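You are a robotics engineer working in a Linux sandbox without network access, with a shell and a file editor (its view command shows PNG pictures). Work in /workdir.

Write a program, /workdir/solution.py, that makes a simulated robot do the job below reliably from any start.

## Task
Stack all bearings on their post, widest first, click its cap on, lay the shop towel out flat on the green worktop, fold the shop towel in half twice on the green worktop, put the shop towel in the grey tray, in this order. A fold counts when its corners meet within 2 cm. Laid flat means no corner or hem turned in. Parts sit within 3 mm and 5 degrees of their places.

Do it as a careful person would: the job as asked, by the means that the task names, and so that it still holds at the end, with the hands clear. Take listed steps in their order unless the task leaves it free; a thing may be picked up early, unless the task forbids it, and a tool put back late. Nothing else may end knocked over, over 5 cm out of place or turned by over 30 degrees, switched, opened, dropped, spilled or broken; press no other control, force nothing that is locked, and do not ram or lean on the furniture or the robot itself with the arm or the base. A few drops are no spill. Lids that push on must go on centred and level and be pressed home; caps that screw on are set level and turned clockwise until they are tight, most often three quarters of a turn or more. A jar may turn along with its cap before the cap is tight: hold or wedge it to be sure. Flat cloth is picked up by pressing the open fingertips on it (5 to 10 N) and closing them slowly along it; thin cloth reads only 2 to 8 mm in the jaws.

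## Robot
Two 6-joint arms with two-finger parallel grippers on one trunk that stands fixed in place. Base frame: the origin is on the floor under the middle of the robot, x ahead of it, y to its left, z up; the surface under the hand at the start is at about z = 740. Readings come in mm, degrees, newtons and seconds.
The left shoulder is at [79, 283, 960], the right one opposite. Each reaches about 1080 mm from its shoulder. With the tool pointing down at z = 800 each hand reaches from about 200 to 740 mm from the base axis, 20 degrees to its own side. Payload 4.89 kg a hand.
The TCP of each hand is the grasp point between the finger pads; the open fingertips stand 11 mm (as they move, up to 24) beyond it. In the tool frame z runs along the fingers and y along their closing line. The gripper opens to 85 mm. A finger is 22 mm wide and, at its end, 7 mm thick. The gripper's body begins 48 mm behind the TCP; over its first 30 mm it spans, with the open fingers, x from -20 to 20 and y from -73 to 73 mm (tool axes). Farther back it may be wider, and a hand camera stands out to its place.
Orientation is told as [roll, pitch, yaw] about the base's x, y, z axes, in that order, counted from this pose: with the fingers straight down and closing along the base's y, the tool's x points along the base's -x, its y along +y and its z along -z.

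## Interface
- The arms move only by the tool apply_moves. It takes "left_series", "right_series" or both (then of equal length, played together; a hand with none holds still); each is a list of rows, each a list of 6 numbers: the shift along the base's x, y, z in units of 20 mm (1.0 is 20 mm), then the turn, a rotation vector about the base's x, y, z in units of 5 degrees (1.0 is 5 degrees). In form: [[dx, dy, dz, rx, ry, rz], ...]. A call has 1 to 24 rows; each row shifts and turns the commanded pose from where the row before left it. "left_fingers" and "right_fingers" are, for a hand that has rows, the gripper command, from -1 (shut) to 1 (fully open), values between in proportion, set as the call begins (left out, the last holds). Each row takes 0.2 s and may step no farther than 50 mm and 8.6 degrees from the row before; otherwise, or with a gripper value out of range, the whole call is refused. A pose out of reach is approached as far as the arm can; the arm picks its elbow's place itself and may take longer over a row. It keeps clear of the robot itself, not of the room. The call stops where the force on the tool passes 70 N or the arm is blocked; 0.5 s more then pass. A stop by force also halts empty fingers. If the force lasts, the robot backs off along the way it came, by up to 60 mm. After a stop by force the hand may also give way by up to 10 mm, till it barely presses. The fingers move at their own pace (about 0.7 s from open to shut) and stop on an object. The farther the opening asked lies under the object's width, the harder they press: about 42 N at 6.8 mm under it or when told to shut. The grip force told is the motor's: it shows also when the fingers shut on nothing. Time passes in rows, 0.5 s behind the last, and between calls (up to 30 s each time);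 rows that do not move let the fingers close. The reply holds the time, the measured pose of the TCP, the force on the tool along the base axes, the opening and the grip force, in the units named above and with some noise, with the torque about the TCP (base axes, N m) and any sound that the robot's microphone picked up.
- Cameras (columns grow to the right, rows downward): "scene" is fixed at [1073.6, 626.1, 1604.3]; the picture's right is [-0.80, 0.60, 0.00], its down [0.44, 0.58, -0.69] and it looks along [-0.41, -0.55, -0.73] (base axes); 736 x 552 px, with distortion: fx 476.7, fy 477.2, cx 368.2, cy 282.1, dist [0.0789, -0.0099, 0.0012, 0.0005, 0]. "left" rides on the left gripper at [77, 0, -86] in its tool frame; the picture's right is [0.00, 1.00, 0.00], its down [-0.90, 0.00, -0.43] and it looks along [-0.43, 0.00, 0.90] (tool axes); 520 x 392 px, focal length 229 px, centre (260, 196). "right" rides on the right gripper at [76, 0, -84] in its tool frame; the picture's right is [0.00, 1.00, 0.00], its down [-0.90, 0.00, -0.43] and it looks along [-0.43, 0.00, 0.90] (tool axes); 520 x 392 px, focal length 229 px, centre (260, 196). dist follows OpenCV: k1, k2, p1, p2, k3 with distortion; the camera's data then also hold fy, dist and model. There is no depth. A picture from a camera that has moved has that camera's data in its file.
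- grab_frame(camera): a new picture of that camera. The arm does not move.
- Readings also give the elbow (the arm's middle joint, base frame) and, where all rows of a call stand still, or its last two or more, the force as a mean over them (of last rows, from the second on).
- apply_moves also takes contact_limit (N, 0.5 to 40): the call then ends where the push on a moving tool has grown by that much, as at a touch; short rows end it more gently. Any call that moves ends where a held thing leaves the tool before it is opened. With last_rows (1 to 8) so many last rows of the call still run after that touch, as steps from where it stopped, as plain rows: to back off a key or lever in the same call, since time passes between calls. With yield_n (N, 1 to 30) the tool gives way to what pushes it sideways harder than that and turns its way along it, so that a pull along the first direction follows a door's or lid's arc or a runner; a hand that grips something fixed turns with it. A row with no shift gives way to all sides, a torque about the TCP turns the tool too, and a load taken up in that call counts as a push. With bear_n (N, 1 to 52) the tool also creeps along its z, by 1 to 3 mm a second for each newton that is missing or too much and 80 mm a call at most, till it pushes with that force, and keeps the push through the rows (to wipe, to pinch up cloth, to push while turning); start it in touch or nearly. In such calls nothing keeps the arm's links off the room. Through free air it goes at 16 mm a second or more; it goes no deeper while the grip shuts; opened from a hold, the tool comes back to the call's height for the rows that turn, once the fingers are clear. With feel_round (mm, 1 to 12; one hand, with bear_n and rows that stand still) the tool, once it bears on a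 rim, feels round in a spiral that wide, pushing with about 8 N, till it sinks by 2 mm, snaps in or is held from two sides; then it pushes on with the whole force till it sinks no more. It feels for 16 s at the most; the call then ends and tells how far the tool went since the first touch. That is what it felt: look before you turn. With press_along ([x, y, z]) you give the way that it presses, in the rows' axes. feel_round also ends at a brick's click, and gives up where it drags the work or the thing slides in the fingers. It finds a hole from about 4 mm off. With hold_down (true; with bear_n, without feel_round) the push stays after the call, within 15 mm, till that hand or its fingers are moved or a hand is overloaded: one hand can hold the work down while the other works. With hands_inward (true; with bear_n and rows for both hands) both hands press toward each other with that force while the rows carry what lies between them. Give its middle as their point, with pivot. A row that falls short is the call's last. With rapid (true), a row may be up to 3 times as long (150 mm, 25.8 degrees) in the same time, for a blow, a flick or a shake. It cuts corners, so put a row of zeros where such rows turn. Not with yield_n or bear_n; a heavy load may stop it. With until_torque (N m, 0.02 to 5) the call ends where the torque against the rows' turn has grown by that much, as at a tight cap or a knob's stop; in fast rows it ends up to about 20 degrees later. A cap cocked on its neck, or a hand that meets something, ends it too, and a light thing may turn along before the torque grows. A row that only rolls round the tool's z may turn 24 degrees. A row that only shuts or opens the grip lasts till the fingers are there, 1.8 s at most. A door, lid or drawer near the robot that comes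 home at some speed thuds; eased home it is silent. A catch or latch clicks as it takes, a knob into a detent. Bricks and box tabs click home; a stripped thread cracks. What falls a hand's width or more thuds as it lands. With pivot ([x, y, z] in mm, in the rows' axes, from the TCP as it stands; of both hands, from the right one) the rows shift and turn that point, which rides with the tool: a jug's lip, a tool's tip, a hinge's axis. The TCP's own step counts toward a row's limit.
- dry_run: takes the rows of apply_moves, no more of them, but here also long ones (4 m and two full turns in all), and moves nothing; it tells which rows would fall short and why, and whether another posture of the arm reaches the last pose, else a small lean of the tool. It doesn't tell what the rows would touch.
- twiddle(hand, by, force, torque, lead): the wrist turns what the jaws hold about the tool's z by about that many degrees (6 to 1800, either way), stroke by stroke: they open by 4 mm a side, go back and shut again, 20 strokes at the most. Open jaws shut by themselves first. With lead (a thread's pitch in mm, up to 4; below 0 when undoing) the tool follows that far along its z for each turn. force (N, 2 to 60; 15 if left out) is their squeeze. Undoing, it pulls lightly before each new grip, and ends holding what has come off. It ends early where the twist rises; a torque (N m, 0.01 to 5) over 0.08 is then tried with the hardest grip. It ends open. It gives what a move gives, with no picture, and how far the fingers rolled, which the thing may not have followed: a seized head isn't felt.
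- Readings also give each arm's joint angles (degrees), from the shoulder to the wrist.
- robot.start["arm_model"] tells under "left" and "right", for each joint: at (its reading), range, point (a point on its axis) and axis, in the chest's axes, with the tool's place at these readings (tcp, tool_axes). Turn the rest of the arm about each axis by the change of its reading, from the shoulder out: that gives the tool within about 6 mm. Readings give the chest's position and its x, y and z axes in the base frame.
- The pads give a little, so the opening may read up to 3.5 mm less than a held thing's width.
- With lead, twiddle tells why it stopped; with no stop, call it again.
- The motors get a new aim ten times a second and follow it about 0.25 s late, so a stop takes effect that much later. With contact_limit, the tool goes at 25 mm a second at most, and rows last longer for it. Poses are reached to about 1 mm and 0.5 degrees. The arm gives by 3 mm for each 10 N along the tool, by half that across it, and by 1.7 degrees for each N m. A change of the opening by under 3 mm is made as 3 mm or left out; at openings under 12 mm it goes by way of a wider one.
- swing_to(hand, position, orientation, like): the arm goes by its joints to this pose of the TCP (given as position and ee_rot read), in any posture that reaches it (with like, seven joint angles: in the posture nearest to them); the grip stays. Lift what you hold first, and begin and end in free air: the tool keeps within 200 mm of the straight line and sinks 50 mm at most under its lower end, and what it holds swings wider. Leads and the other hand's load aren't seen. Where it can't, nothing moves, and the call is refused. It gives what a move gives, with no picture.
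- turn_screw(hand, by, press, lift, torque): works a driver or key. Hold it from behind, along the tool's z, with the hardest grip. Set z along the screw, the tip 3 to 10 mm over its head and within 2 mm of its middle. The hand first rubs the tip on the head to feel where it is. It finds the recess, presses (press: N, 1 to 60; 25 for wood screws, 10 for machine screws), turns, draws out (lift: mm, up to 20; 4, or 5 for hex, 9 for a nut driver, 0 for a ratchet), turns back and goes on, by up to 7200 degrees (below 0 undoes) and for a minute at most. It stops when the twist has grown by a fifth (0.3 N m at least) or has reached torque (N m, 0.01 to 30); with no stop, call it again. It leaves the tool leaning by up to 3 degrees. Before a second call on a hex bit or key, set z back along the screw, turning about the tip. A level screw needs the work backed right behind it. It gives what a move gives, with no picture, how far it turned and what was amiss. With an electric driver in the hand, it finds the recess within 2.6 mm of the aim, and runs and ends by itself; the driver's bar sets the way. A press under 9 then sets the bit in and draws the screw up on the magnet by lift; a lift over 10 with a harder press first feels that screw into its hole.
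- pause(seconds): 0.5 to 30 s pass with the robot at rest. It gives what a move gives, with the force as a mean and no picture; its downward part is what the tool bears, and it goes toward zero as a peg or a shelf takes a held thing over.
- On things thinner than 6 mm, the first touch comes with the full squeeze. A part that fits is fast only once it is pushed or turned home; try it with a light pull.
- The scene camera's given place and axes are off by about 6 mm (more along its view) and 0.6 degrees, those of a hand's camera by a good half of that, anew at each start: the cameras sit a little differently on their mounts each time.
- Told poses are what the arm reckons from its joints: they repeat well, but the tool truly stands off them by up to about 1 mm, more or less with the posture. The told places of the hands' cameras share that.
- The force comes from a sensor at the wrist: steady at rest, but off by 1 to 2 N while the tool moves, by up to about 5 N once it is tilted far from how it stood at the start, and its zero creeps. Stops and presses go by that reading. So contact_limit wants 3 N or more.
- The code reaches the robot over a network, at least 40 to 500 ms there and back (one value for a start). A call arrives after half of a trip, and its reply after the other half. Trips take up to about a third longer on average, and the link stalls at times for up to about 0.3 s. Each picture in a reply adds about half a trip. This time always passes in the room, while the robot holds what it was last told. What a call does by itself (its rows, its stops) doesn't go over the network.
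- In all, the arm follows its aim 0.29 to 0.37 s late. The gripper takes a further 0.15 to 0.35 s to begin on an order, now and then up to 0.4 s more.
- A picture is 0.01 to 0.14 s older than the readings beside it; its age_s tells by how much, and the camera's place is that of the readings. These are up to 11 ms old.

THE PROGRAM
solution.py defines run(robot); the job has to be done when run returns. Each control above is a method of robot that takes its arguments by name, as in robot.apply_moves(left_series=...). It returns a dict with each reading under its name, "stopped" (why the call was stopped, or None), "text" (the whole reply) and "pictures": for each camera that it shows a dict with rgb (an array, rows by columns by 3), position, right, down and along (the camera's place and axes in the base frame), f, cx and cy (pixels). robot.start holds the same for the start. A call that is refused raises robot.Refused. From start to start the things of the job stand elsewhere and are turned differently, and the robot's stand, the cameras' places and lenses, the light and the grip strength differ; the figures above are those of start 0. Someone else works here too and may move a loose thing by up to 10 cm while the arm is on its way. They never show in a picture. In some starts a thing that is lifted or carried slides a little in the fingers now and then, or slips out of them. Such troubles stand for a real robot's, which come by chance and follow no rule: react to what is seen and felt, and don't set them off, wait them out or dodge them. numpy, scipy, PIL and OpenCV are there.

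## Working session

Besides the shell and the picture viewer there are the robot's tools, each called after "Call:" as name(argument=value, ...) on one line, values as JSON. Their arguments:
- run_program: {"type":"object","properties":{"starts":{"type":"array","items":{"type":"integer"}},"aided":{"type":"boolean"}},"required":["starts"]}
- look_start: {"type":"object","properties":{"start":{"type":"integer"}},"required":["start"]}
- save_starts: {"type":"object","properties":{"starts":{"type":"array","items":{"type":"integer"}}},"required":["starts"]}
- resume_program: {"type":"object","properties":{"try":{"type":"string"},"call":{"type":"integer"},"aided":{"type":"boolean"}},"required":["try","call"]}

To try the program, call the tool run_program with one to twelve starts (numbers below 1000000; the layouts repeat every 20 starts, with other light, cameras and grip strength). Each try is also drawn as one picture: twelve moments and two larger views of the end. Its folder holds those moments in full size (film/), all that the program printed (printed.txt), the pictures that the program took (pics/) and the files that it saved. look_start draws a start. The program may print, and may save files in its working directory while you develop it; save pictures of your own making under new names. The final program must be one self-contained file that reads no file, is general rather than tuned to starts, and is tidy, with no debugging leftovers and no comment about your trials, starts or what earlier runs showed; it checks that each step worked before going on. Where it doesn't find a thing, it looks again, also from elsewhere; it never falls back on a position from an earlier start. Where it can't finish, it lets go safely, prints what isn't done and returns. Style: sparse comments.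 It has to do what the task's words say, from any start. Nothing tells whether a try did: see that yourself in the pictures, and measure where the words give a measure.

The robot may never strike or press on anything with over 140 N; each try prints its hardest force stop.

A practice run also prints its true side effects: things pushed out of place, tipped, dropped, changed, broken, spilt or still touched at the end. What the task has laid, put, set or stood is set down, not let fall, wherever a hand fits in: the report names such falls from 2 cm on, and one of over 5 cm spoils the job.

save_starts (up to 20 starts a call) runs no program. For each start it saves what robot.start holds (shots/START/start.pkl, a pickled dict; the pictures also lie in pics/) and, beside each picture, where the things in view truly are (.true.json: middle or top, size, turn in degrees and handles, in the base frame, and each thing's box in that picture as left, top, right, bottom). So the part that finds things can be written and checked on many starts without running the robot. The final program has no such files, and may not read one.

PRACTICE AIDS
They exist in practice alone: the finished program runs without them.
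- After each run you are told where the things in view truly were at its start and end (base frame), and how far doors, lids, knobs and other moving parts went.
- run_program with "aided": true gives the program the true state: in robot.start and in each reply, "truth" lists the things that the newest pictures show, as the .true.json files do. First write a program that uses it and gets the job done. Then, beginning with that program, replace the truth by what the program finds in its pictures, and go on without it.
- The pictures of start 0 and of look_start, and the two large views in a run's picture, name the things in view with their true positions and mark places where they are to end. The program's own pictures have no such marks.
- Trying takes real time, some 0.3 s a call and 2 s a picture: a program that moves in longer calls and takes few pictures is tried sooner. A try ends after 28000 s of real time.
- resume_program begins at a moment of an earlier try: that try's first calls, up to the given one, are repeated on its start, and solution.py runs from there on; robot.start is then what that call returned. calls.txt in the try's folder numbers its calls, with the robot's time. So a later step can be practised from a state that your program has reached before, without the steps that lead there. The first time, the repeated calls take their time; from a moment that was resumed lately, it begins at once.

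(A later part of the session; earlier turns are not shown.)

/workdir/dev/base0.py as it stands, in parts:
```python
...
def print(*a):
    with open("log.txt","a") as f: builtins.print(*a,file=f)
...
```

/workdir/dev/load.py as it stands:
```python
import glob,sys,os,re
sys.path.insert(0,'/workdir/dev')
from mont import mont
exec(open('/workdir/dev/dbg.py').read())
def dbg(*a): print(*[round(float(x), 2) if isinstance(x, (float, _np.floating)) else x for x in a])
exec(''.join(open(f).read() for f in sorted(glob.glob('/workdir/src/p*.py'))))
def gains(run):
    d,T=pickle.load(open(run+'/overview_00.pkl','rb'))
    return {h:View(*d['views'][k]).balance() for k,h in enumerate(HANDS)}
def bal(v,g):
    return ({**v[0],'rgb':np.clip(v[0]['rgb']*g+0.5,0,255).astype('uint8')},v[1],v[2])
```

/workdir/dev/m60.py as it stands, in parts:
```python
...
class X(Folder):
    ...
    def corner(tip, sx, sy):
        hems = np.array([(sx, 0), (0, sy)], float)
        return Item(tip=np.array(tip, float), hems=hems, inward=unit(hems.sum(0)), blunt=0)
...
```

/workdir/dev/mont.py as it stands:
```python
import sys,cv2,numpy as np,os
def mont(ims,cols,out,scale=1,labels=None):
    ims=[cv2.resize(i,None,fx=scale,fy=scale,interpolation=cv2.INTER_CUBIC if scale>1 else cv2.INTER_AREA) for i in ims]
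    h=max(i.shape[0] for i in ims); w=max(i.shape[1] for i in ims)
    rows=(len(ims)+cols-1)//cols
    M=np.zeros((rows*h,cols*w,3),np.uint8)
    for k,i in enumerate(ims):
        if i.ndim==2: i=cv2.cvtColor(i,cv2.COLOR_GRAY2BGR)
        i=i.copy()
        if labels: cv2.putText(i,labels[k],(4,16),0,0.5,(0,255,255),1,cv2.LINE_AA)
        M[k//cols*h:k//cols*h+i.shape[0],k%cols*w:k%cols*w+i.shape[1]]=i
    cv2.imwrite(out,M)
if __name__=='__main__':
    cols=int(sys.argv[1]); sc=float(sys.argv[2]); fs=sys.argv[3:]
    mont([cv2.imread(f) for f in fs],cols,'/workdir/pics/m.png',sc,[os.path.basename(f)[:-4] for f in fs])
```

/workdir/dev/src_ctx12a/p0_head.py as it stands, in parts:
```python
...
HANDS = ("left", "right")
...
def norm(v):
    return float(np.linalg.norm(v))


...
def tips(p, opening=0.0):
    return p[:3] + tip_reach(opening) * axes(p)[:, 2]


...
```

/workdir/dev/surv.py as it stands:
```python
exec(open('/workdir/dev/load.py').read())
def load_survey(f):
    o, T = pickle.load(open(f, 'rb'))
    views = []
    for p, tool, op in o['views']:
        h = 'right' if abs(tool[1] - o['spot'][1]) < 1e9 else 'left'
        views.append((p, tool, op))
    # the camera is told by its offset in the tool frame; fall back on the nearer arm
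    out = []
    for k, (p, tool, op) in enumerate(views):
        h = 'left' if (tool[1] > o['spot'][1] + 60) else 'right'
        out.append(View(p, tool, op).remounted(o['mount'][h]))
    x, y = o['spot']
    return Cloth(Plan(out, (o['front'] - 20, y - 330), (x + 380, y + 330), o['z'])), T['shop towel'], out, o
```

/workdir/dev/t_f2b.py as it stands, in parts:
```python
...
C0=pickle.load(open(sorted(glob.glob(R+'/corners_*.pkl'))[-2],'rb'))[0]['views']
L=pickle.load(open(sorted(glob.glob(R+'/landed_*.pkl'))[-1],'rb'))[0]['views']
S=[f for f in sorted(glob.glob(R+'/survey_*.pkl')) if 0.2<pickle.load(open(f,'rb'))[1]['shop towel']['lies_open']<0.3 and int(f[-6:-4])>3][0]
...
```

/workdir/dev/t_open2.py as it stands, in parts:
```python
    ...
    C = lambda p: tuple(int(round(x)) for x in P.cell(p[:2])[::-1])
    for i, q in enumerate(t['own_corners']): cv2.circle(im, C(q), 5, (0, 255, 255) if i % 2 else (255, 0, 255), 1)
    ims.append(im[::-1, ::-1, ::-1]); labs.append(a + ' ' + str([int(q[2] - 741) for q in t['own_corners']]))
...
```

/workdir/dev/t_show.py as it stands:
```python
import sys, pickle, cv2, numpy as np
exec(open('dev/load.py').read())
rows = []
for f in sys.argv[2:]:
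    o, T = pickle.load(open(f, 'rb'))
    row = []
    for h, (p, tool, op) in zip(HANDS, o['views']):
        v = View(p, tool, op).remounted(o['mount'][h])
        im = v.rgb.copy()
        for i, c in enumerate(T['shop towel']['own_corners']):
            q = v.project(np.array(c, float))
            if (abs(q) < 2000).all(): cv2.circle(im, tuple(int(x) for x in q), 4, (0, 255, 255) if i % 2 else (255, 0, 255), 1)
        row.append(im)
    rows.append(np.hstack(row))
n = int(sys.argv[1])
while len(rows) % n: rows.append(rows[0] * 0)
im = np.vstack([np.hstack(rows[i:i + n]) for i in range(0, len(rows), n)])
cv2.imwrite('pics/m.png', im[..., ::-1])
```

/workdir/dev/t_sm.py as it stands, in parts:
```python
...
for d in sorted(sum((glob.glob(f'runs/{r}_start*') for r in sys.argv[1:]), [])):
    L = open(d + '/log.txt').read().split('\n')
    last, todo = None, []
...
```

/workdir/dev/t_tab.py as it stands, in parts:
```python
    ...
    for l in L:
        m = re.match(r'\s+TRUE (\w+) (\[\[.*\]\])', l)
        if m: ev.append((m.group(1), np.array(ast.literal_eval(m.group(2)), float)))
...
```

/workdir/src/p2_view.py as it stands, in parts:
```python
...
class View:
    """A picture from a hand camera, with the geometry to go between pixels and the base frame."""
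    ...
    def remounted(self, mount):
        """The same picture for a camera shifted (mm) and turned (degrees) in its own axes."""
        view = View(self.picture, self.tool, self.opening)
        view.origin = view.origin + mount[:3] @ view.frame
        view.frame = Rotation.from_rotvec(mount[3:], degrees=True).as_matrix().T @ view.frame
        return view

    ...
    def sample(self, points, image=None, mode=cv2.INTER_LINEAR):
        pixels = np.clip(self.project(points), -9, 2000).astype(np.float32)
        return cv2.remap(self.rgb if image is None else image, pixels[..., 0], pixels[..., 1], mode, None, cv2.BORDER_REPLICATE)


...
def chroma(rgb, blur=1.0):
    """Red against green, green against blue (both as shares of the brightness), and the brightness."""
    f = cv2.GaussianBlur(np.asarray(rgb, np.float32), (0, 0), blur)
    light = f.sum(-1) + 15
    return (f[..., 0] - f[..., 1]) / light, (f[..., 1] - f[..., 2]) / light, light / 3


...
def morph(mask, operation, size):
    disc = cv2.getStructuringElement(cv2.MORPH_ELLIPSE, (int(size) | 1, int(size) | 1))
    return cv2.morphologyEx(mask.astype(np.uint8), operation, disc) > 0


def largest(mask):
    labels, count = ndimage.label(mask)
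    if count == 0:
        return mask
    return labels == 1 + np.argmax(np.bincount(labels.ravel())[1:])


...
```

View /workdir/pics/m.png

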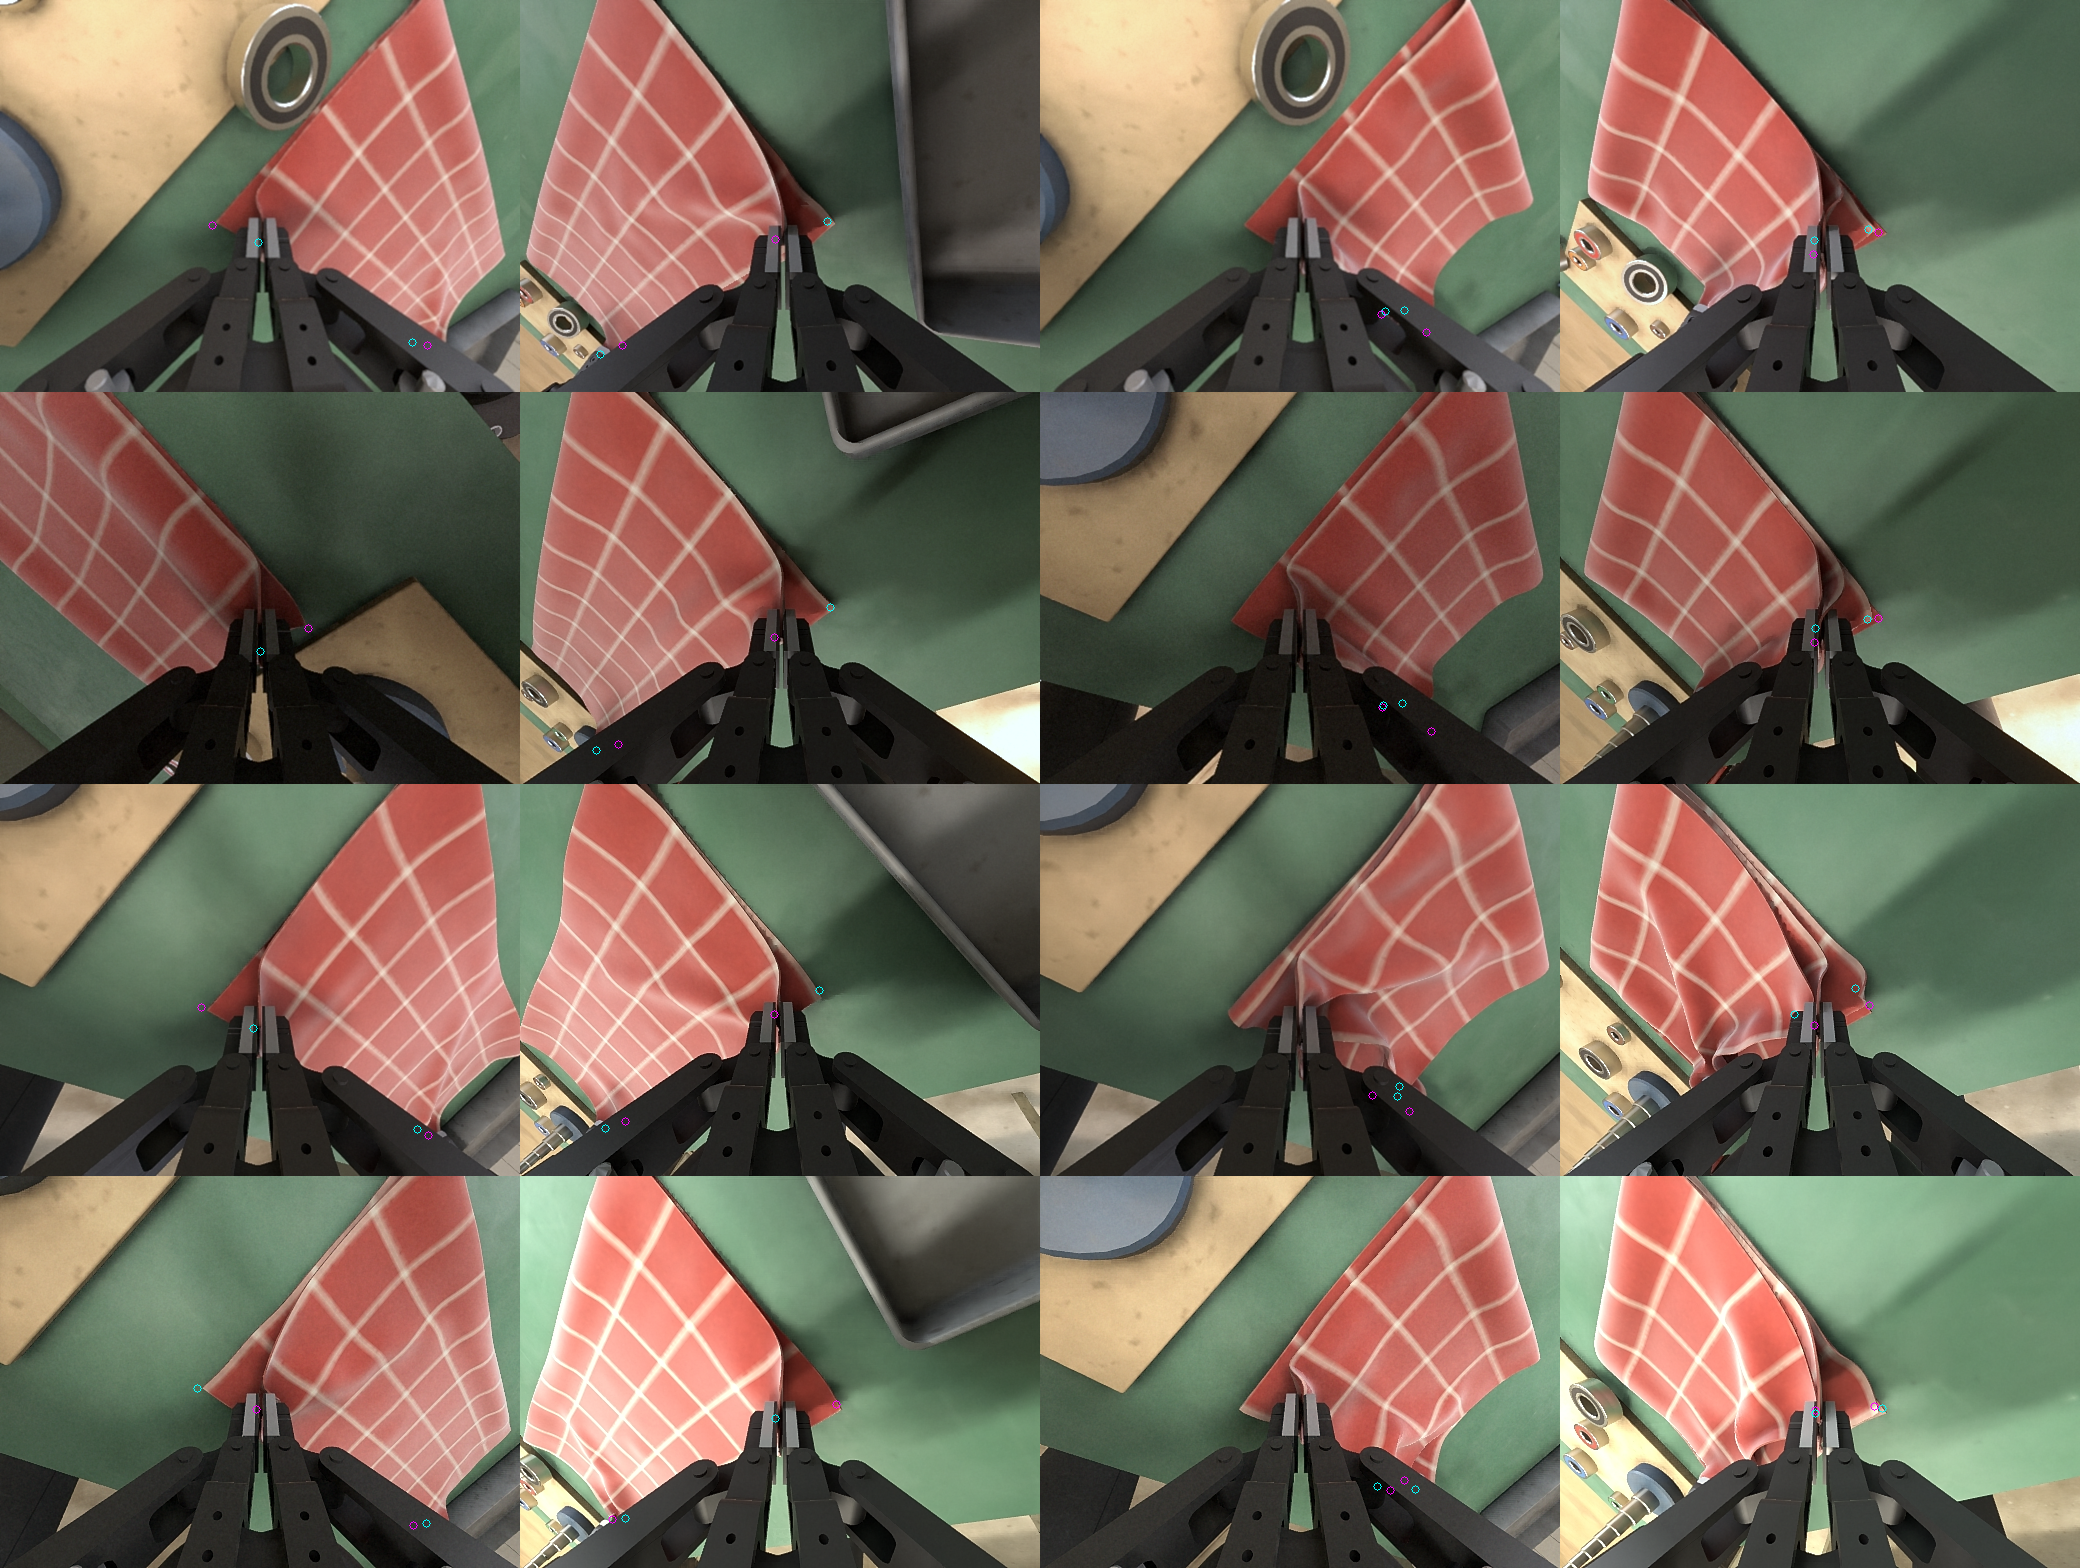

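```bash
cd /workdir && cp -r src dev/src_ctx13a && cat > dev/t_lm.py <<'E'
import sys, ast
exec(open('dev/load.py').read())
np.set_printoptions(precision=0, suppress=True)
def tip_seen(view, corner, z):
    whole = view.remounted(np.zeros(0)) if False else view
    steps = np.arange(-36.0, 44, 0.5)
    grid = corner.tip + steps[:, None, None] * corner.hems[0] + steps[:, None] * corner.hems[1]
    red, yellow, _ = chroma(view.sample(np.dstack([grid, np.full(grid.shape[:2], z)])))
    cloth = largest(morph((red > 0.01) & (yellow < np.maximum(0.085, 0.6 * red)), cv2.MORPH_OPEN, 5) & morph(morph((red > 0.075) & (yellow < 0.55 * red), cv2.MORPH_OPEN, 5), cv2.MORPH_DILATE, 25))
    cells = np.argwhere(cloth)
    order = cells[np.argsort(cells.sum(1))[:40]]
    return steps[0] + 0.5 * (order.min(0)), cloth
def pale(view, points):
    tones = view.sample(points, view.tones())
    return tones[..., 1] * 1.0
def upper(view, corner, z, k=0, offsets=np.arange(-20.0, 30)):
    u, v = corner.hems[k], corner.hems[1 - k]
    along, across = np.arange(10.0, 150), np.arange(24.0, 96, 2)
    best = []
    for slope_ in np.linspace(-0.2, 0.2, 11):
        pts = corner.tip + (along[:, None] + slope_ * (across - 40))[..., None] * u + across[:, None] * v
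        g = pale(view, np.dstack([pts, np.full(pts.shape[:2], z)]))
        ridge = np.clip(g - np.maximum(np.roll(g, 6, 0), np.roll(g, -6, 0)), -0.05, 0.25)
        prof = np.nansum(ridge, 1) / np.maximum(np.isfinite(ridge).sum(1), 12)
        best.append(prof)
    best = ndimage.gaussian_filter1d(np.array(best), 1.0, axis=1).max(0)
    first = best[(offsets + 50 - along[0]).astype(int)]
    second = ndimage.maximum_filter1d(best, 9)[(offsets + 100 - along[0]).astype(int)]
    i = (first + second).argmax()
    j = int(offsets[i] + 100 - along[0]); j = j - 4 + best[j - 4:j + 5].argmax()
    return offsets[i], along[j] - 100, first[i], second[i]
ims, labs = [], []
for d in sorted(glob.glob('runs/035_start*')):
    L = open(d + '/log.txt').read().split('\n')
    ev = [(m.group(1), np.array(ast.literal_eval(m.group(2)), float)) for l in L if (m := re.match(r'\s+TRUE (\w+) (\[\[.*\]\])', l))]
    posts = [next(c for t2, c in ev[i + 1:] if t2 == 'survey') for i, (t, C) in enumerate(ev) if t == 'landed']
    pres = [ev[max(k for k in range(i) if ev[k][0] == 'pinched') - 1][1] for i, (t, C) in enumerate(ev) if t == 'landed']
    for n, f in enumerate(sorted(glob.glob(d + '/landed_*.pkl'))):
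        o, T = pickle.load(open(f, 'rb'))
        ob, Tb = pickle.load(open(f.replace('landed', 'backed'), 'rb'))
        C = np.array(T['shop towel']['own_corners'], float); P = posts[n]
        for h, (p, tool, op), (pb, toolb, opb) in zip(HANDS, o['views'], ob['views']):
            v = View(p, tool, op).remounted(o['mount'][h]); t = o['targets'][h]
            vb = View(pb, toolb, opb).remounted(o['mount'][h])
            loc = lambda X: np.r_[np.linalg.solve(t.hems.T, X[:2] - t.tip), X[2] - 741]
            near = [k for k in range(4) if norm(C[k, :2] - t.tip) < 70]
            mv = [k for k in near if norm(C[k] - pres[n][k]) > 100]; st = [k for k in near if k not in mv]
            tip, m = tip_seen(v, t, o['z'])
            up = upper(v, t, o['z'] + 5)
            upb = upper(vb, t, o['z'] + 3)
            lat = upper(v, t, o['z'] + 5, 1); latb = upper(vb, t, o['z'] + 3, 1)
            print(d[-2:], n + 1, h[0], 'tip', tip, 'true', *[loc(C[k]) for k in st], '| up %3.0f %3.0f (%.2f %.2f)' % up, 'bk %3.0f %3.0f' % upb[:2], 'lat %3.0f bk %3.0f' % (lat[0], latb[0]), '| post', *[('Es'[k % 2], loc(P[k])) for k in mv], 'hand', loc(tips(tool))[:2])
E
python dev/t_lm.py | sed 's/array//g' | cut -c1-220
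```

```text
60 1 l tip [ 0. -4.] true [ 4. -2.  0.] | up  21  19 (0.16 0.24) bk  22  20 lat  -3 bk   1 | post ('E', ([-17.,  17.,   5.])) hand [19. 22.]
60 1 r tip [14. 10.] true [12. 10.  0.] | up  -4  -6 (0.21 0.24) bk  -5  -5 lat   2 bk   0 | post ('s', ([ 7., 23., 22.])) hand [19. 23.]
60 2 l tip [-5. -2.] true | up -12  -9 (0.03 0.23) bk  -5  -6 lat  29 bk -17 | post hand [24. 23.]
60 2 r tip [15.  2.] true [14.  0.  3.] [-1. 24.  0.] | up   6   5 (0.01 0.23) bk  10   7 lat  24 bk  23 | post ('s', ([ 4., 10.,  1.])) hand [25. 23.]
62 1 l tip [-8.  6.] true [-4.  8.  7.] | up  -1  -3 (0.23 0.23) bk   1  -1 lat  -2 bk  -2 | post ('s', ([ 3., 15.,  5.])) hand [19. 21.]
62 1 r tip [ 8. -4.] true [ 4. -3.  0.] | up   3  -1 (0.24 0.14) bk   3  -1 lat  -5 bk  -2 | post hand [19. 21.]
62 2 l tip [-10.   1.] true | up   4   8 (0.17 0.17) bk   8  12 lat  25 bk   9 | post hand [25. 30.]
62 2 r tip [ 2. -2.] true [-2. -1.  1.] [ 3. 11.  2.] | up   9   8 (0.25 0.22) bk  10  10 lat   0 bk   1 | post ('s', ([15., 19., 14.])) hand [24. 30.]
65 1 l tip [4. 1.] true [1. 2. 0.] | up   6   3 (0.23 0.23) bk   5   4 lat   3 bk   0 | post ('s', ([2., 9., 2.])) hand [18. 20.]
65 1 r tip [-1. -4.] true [ 3. -0.  0.] | up  -4  -8 (0.18 0.23) bk  -2  -6 lat -12 bk  -8 | post ('E', ([ 2.,  7., 16.])) hand [18. 21.]
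65 2 l tip [ 4. -1.] true | up   0  -4 (0.07 0.24) bk  -3  -5 lat   4 bk  10 | post hand [25. 23.]
65 2 r tip [-3. -4.] true [6. 4. 2.] [-1.  2.  0.] | up  -3  -7 (0.02 0.24) bk  -4  -5 lat -13 bk -13 | post ('E', ([-9., -7.,  0.])) ('s', ([13., 16., 19.])) hand [25. 22.]
66 1 l tip [0. 2.] true [3. 0. 0.] | up  -2  -6 (0.22 0.24) bk  -3  -5 lat  10 bk   6 | post ('s', ([-1., 11.,  1.])) hand [19. 23.]
66 1 r tip [-2.  5.] true [-2.  2.  0.] | up  29  28 (0.23 0.24) bk -17 -19 lat  -2 bk   0 | post ('E', ([-19.,   4.,   0.])) hand [20. 23.]
66 2 l tip [-7. -0.] true | up   5   1 (0.04 0.11) bk  -3   1 lat -12 bk  19 | post hand [26. 17.]
66 2 r tip [-2.  6.] true [-2.  4.  0.] [ 7. -2.  1.] | up -16 -12 (0.00 0.13) bk  -9 -11 lat   6 bk   9 | post ('E', ([-6.,  7., 14.])) hand [25. 18.]
68 1 l tip [6. 2.] true [ 2.  5. 13.] | up  -1  -5 (0.09 0.20) bk  -3  -7 lat  -2 bk   0 | post ('s', ([3., 6., 2.])) hand [19. 23.]
68 1 r tip [ 0. -4.] true [ 3. -2.  3.] | up  -5  -9 (0.23 0.24) bk  -4  -7 lat   6 bk   1 | post ('E', ([-3.,  9.,  2.])) hand [19. 23.]
68 2 l tip [ 0. -0.] true | up   2  -2 (0.21 0.24) bk   1  -1 lat  -1 bk  -1 | post hand [25. 25.]
68 2 r tip [-2.  0.] true [-1.  4.  0.] [3. 9. 2.] | up  -2  -5 (0.21 0.24) bk  -2  -4 lat  -3 bk  -5 | post ('E', ([-6., -0., 17.])) ('s', ([13., 22., 22.])) hand [25. 26.]
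70 1 l tip [2. 1.] true [2. 3. 9.] | up  -8 -12 (0.23 0.22) bk -10 -11 lat   5 bk   5 | post ('s', ([ 7., 16., 15.])) hand [19. 23.]
70 1 r tip [-2.  8.] true [4. 2. 9.] | up -10 -12 (0.05 0.23) bk  -9 -12 lat   1 bk  -3 | post ('E', ([-4.,  6.,  7.])) hand [19. 23.]
70 2 l tip [0. 6.] true | up  -1  -5 (0.21 0.21) bk  -4  -8 lat   8 bk   3 | post hand [25. 26.]
70 2 r tip [-7. 10.] true [-2.  6.  6.] [13. 13. 14.] | up  -2  -6 (0.08 0.21) bk  -4  -7 lat  13 bk  14 | post ('s', ([17., 20., 20.])) ('E', ([-4.,  3., 26.])) hand [25. 27.]
73 1 l tip [0. 4.] true [0. 2. 0.] | up  -4  -5 (0.23 0.24) bk  -7  -8 lat  -4 bk   2 | post ('s', ([-6., 19., 13.])) hand [19. 20.]
73 1 r tip [4. 3.] true [8. 0. 3.] | up -10 -11 (0.19 0.23) bk -11 -13 lat   7 bk  12 | post ('E', ([-15.,   6.,   9.])) hand [19. 21.]
73 2 l tip [-4.  6.] true | up   4   3 (0.12 0.21) bk   8   4 lat  28 bk -15 | post hand [25. 31.]
73 2 r tip [-2. 15.] true [19.  6. 13.] [ 1. 15.  0.] | up  14  10 (0.23 0.24) bk  14  12 lat  13 bk  13 | post ('E', ([-1.,  6.,  5.])) ('s', ([24., 28., 16.])) hand [25. 31.]
74 1 l tip [ 6. -0.] true [ 4. -2.  0.] | up  -3  -5 (0.22 0.23) bk  -1  -2 lat   3 bk   6 | post ('E', ([ 1., 15., 17.])) hand [19. 24.]
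74 1 r tip [-9.  2.] true [-1. -0.  8.] | up  -6  -7 (0.23 0.22) bk  -6  -7 lat  -8 bk  -6 | post ('s', ([17., 25., 13.])) hand [19. 25.]
74 2 l tip [-2. 10.] true | up   7   5 (0.22 0.24) bk   7   6 lat  14 bk   8 | post hand [25. 27.]
74 2 r tip [-6.  4.] true [ 4.  4. 11.] [-3.  6.  0.] | up   9   6 (0.17 0.20) bk   8   5 lat  -1 bk   2 | post ('E', ([16., 22., 12.])) ('s', ([10., 15.,  5.])) hand [25. 27.]
```

```bash
cd /workdir && python dev/t_show.py 2 runs/035_start66/{corners_00,pinched_00,corners_01,landed_00}.pkl runs/035_start60/{corners_00,pinched_00,corners_01,landed_00}.pkl; grep -A60 "^fold 1" runs/035_start66/log.txt | cut -c1-250 | head -42
```

```text
fold 1 far [(-46, 20), (44, 20)]
      mv 151.2 10 {'l': 38, 'r': 38}  |l [815.9 -27.9 913.9  -0.8  -0.2 -46. ] F[-0.5  0.5  0.4] o38.0/0 |r [ 810.6 -403.7  913.1    0.5   -0.1   43.4] F[-0.2  0.5  0.3] o38.4/0 
   TRUE seen [[820, -407, 742], [429, -409, 741], [432, -12, 741], [822, -28, 754]] 0.98 754.0
   seen (array([827.1, -17.3]), array([-0.5,  0.5]), 6, array([815.7, -28.2, 889.9]), 38.0) (array([ 821. , -415.1]), array([-1.5,  1.5]), 7, array([ 810.5, -403.5,  889.1]), 38.4) [-0.5  0.5  0.4]
      mv 154.0 4 {'l': 38, 'r': 38}  |l [816.8 -28.5 790.9  -0.9   0.  -46.5] F[-0.5  1.   1. ] o38.0/0 |r [ 811.7 -403.1  790.5    0.6    0.    43.9] F[0.1 0.1 0.5] o38.4/0 
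      mv 155.8 3  {'contact_limit': 14} |l [817.2 -28.5 767.5  -0.4   0.1 -46.5] F[-0.3  0.1  0.6] o38.0/0 |r [ 812.  -403.2  768.5    1.1    0.1   43.9] F[0.4 0.9 0. ] o38.4/0 
      mv 157.9 6  {'bear_n': 8} |l [817.3 -28.1 763.8  -0.6   0.  -46.5] F[-0.9  1.   5.9] o38.4/2 |r [ 812.1 -403.6  763.     1.1   -0.1   44. ] F[-0.9  0.4  6.4] o38.8/2 
      mv 159.1 2 {'l': 30, 'r': 30} {'bear_n': 8} |l [813.7 -31.3 764.2  -0.7  -0.3 -46. ] F[0.3 0.2 8.1] o30.0/1 |r [ 809.8 -399.6  763.7    1.     0.2   43.6] F[-1.7 -1.1  7.5] o30.4/2 
      mv 161.0 2 {'l': 21, 'r': 21} {'bear_n': 8} |l [811.1 -33.8 764.7  -1.    0.1 -46.1] F[0.3 0.5 8. ] o21.6/1 |r [ 806.6 -396.2  764.5    1.    -0.1   43.7] F[-0.7 -0.1  9.4] o21.2/1 
      mv 162.9 2 {'l': 13, 'r': 13} {'bear_n': 8} |l [808.5 -36.4 765.2  -1.6   0.  -46.5] F[1.4 0.5 8.2] o12.0/0 |r [ 803.8 -394.1  764.8    0.9   -0.3   43.7] F[2.  1.4 9.2] o11.6/0 
      mv 165.0 3 {'l': 0, 'r': 0} {'bear_n': 8} |l [805.  -39.5 765.5  -1.    0.  -46.5] F[2.1 2.2 8.5] o1.6/32 |r [ 800.4 -391.   764.9    1.4    0.    44.1] F[ 0.9 -0.5  7.9] o2.4/4 
      mv 166.2 2 {'l': 0, 'r': 0}  |l [803.  -39.9 774.8  -1.3   0.3 -46.5] F[-0.2  0.3 -0.1] o1.6/32 |r [ 798.9 -389.9  774.5    1.6    0.1   44.1] F[ 0.2  0.9 -0.1] o2.0/3 
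   TRUE pinched [[803, -386, 767], [430, -408, 741], [433, -12, 741], [804, -41, 768]] 0.97 768.0
   tips [802.5 -40.2 750.8] [ 798.4 -389.4  750.5] 1.6 2.0 [-0.2  0.3 -0.1]
      mv 173.2 26   |l [ 525.1  -33.6  820.4   11.     0.1 -133. ] F[ 0.1 -0.5  0.4] o1.6/31 |r [ 523.4 -391.   820.5  -10.8    0.3  132.3] F[0.4 1.3 0. ] o2.4/4 
      mv 174.4 26   |l [ 515.6  -32.6  816.1   12.1    0.1 -135.9] F[ 0.5 -0.1  0. ] o1.6/32 |r [ 513.4 -391.7  816.2  -11.9    0.1  135.7] F[ 0.2  1.5 -0.1] o2.4/4 
   TRUE seen [[511, -387, 809], [429, -408, 741], [433, -12, 741], [515, -35, 810]] 0.54 810.0
   seen (array([429.8, -11.8]), array([nan, 3.5]), 2, array([519.1, -36.2, 792.6]), 1.6) (array([ 427. , -410.1]), array([nan, 4.5]), 4, array([ 516.9, -388.2,  792.7]), 2.4) [ 0.5 -0.1  0. ]
      mv 177.8 7   |l [ 442.4  -29.3  784.5   20.2   -0.3 -136.4] F[ 0.5 -0.4  0.6] o1.6/32 |r [ 441.  -392.5  784.2  -20.1    0.   135.6] F[0.5 1.5 0.1] o2.4/4 
   TRUE landed [[440, -387, 777], [425, -408, 741], [433, -12, 741], [443, -33, 778]] 0.46 778.0
   landed (array([429.8, -11.8]), array([448. , -35.4, 762. ]), 1.6) (array([ 427. , -410.1]), array([ 446.8, -386.6,  761.7]), 2.4) [ 0.5 -0.4  0.6]
      mv 180.8 3 {'l': 14, 'r': 14}  |l [ 442.5  -29.2  784.4   20.2   -0.3 -136.4] F[ 0.5 -0.1  0.5] o13.6/0 |r [ 441.  -392.5  784.2  -20.1    0.   135.6] F[0.6 1.3 0.1] o14.4/0 
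      mv 182.3 3   |l [ 434.6  -20.1  817.2   20.2   -0.3 -136.4] F[0.  0.2 0.1] o13.6/0 |r [ 431.8 -401.5  816.8  -20.1    0.   135.6] F[ 0.1  1.6 -0.4] o14.4/0 
      mv 185.1 3 {'l': 85, 'r': 85}  |l [ 434.1  -20.6  913.9    0.     0.1 -136.8] F[0.1 0.3 0.1] o84.8/0 |r [ 432.8 -400.8  915.     0.1   -0.1  135.8] F[ 0.1  0.5 -0.3] o85.2/0 
      mv 188.5 9 {'l': 85, 'r': 85}  |l [ 429.1  469.9 1049.6   -0.4   -0.1    0.1] F[0.  0.4 0.3] o84.8/0 |r [ 454.8 -213.  1088.9   -0.3    8.     0.1] F[ 0.3  0.6 -0.1] o85.2/0 
      mv 190.6 4 {'l': 85, 'r': 85}  |l [ 429.6  470.3 1050.1    0.6    0.1    0.1] F[-0.8  0.5  0.3] o84.8/0 |r [ 716.2 -212.7 1070.2    0.2    5.4   -0.1] F[0.1 1.  0.4] o85.2/0 
   tray [ 465.7 -617.7   75.5] 19.95 [ 465.7 -616.1] 19.36 [ 465.7 -616.1] 19.36 False
   TRUE survey [[408, -406, 741], [425, -408, 741], [433, -12, 741], [429, -23, 742]] 0.49 766.0
survey 4 190.6 0.48 0.95 [394. 185. 391. 203.] [7.6 3.9 3.8 3.5] [ 513.3 -213.1] -1.36 40.49
GAPS fold1 [ 12.  17. 384. 385. 395. 396.] 0.49
   ends (array([429.8, -11.8]), array([427.2, -16.8]), array([425.2, -17.9]), 4) (array([ 427. , -410.1]), array([ 406.9, -409.8]), array([ 404.9, -409.8]), 8)
HALF True
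slide [ 513.3 -213.1] [ 513.3 -213.1] [ 625.  -114.7] 91.36 7.45
      mv 196.1 9 {'l': 30, 'r': 30}  |l [ 542.6  -73.5  915.3   -0.5    0.1 -101.3] F[ 0.   0.6 -0.1] o29.6/0 |r [ 485.5 -351.2  914.7    0.1   -0.3   78.7] F[ 0.6  0.4 -0.2] o30.4/0 
      mv 198.6 8   |l [ 541.9  -74.1  765.8    0.3   -0.2 -101.8] F[-0.6  1.   3.1] o29.6/0 |r [ 484.6 -352.6  765.5   -0.1    0.    78.2] F[ 0.3 -0.3  3.6] o30.4/0 
      mv 200.2 4  {'bear_n': 4} |l [ 541.9  -74.   765.8    0.3   -0.2 -101.8] F[-0.4  1.   3.8] o29.6/0 |r [ 484.5 -352.7  765.5   -0.1   -0.1   78.2] F[0.5 0.2 3.5] o30.4/0 
      mv 205.9 33  {'bear_n': 4} |l [ 374.  -182.6  765.7    0.     0.   -11.9] F[0.6 2.4 4.7] o30.0/1 |r [ 652.1 -243.3  764.9    0.     0.   168.3] F[-0.7 -1.1  4.4] o30.8/0 
      mv 208.6 33  {'bear_n': 4} |l [483.9 -89.9 765.8  -0.1   0.1 -10.2] F[-1.1 -0.9  4.6] o30.0/0 |r [ 764.9 -140.2  764.9    0.1   -0.1  170. ] F[-0.8 -0.6  3.6] o30.4/0 
      mv 211.1 4   |l [484.9 -90.5 913.9   0.    0.  -10.2] F[0.  0.5 0.3] o29.6/0 |r [ 764.4 -140.5  913.8    0.     0.   170. ] F[ 0.1  0.8 -0.5] o30.4/0 
      mv 214.2 11 {'l': 85, 'r': 85}  |l [ 429.8  470.3 1050.3   -0.4   -0.2    0.2] F[0.4 0.4 0.3] o85.2/0 |r [ 554.9 -115.6 1088.9   -0.1    7.8   -0.3] F[0.2 0.7 0. ] o85.2/0 
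      mv 216.1 3 {'l': 85, 'r': 85}  |l [ 429.9  469.8 1049.9    0.3    0.2    0.2] F[0.2 0.3 0.5] o85.2/0 |r [ 760.1 -114.3 1070.3   -0.1    5.6    0.6] F[0.3 1.1 0. ] o85.2/0 
   tray [ 465.7 -617.7   75.5] 18.37 [ 464.9 -621. ] 19.55 [ 464.9 -621. ] 19.55 False
```

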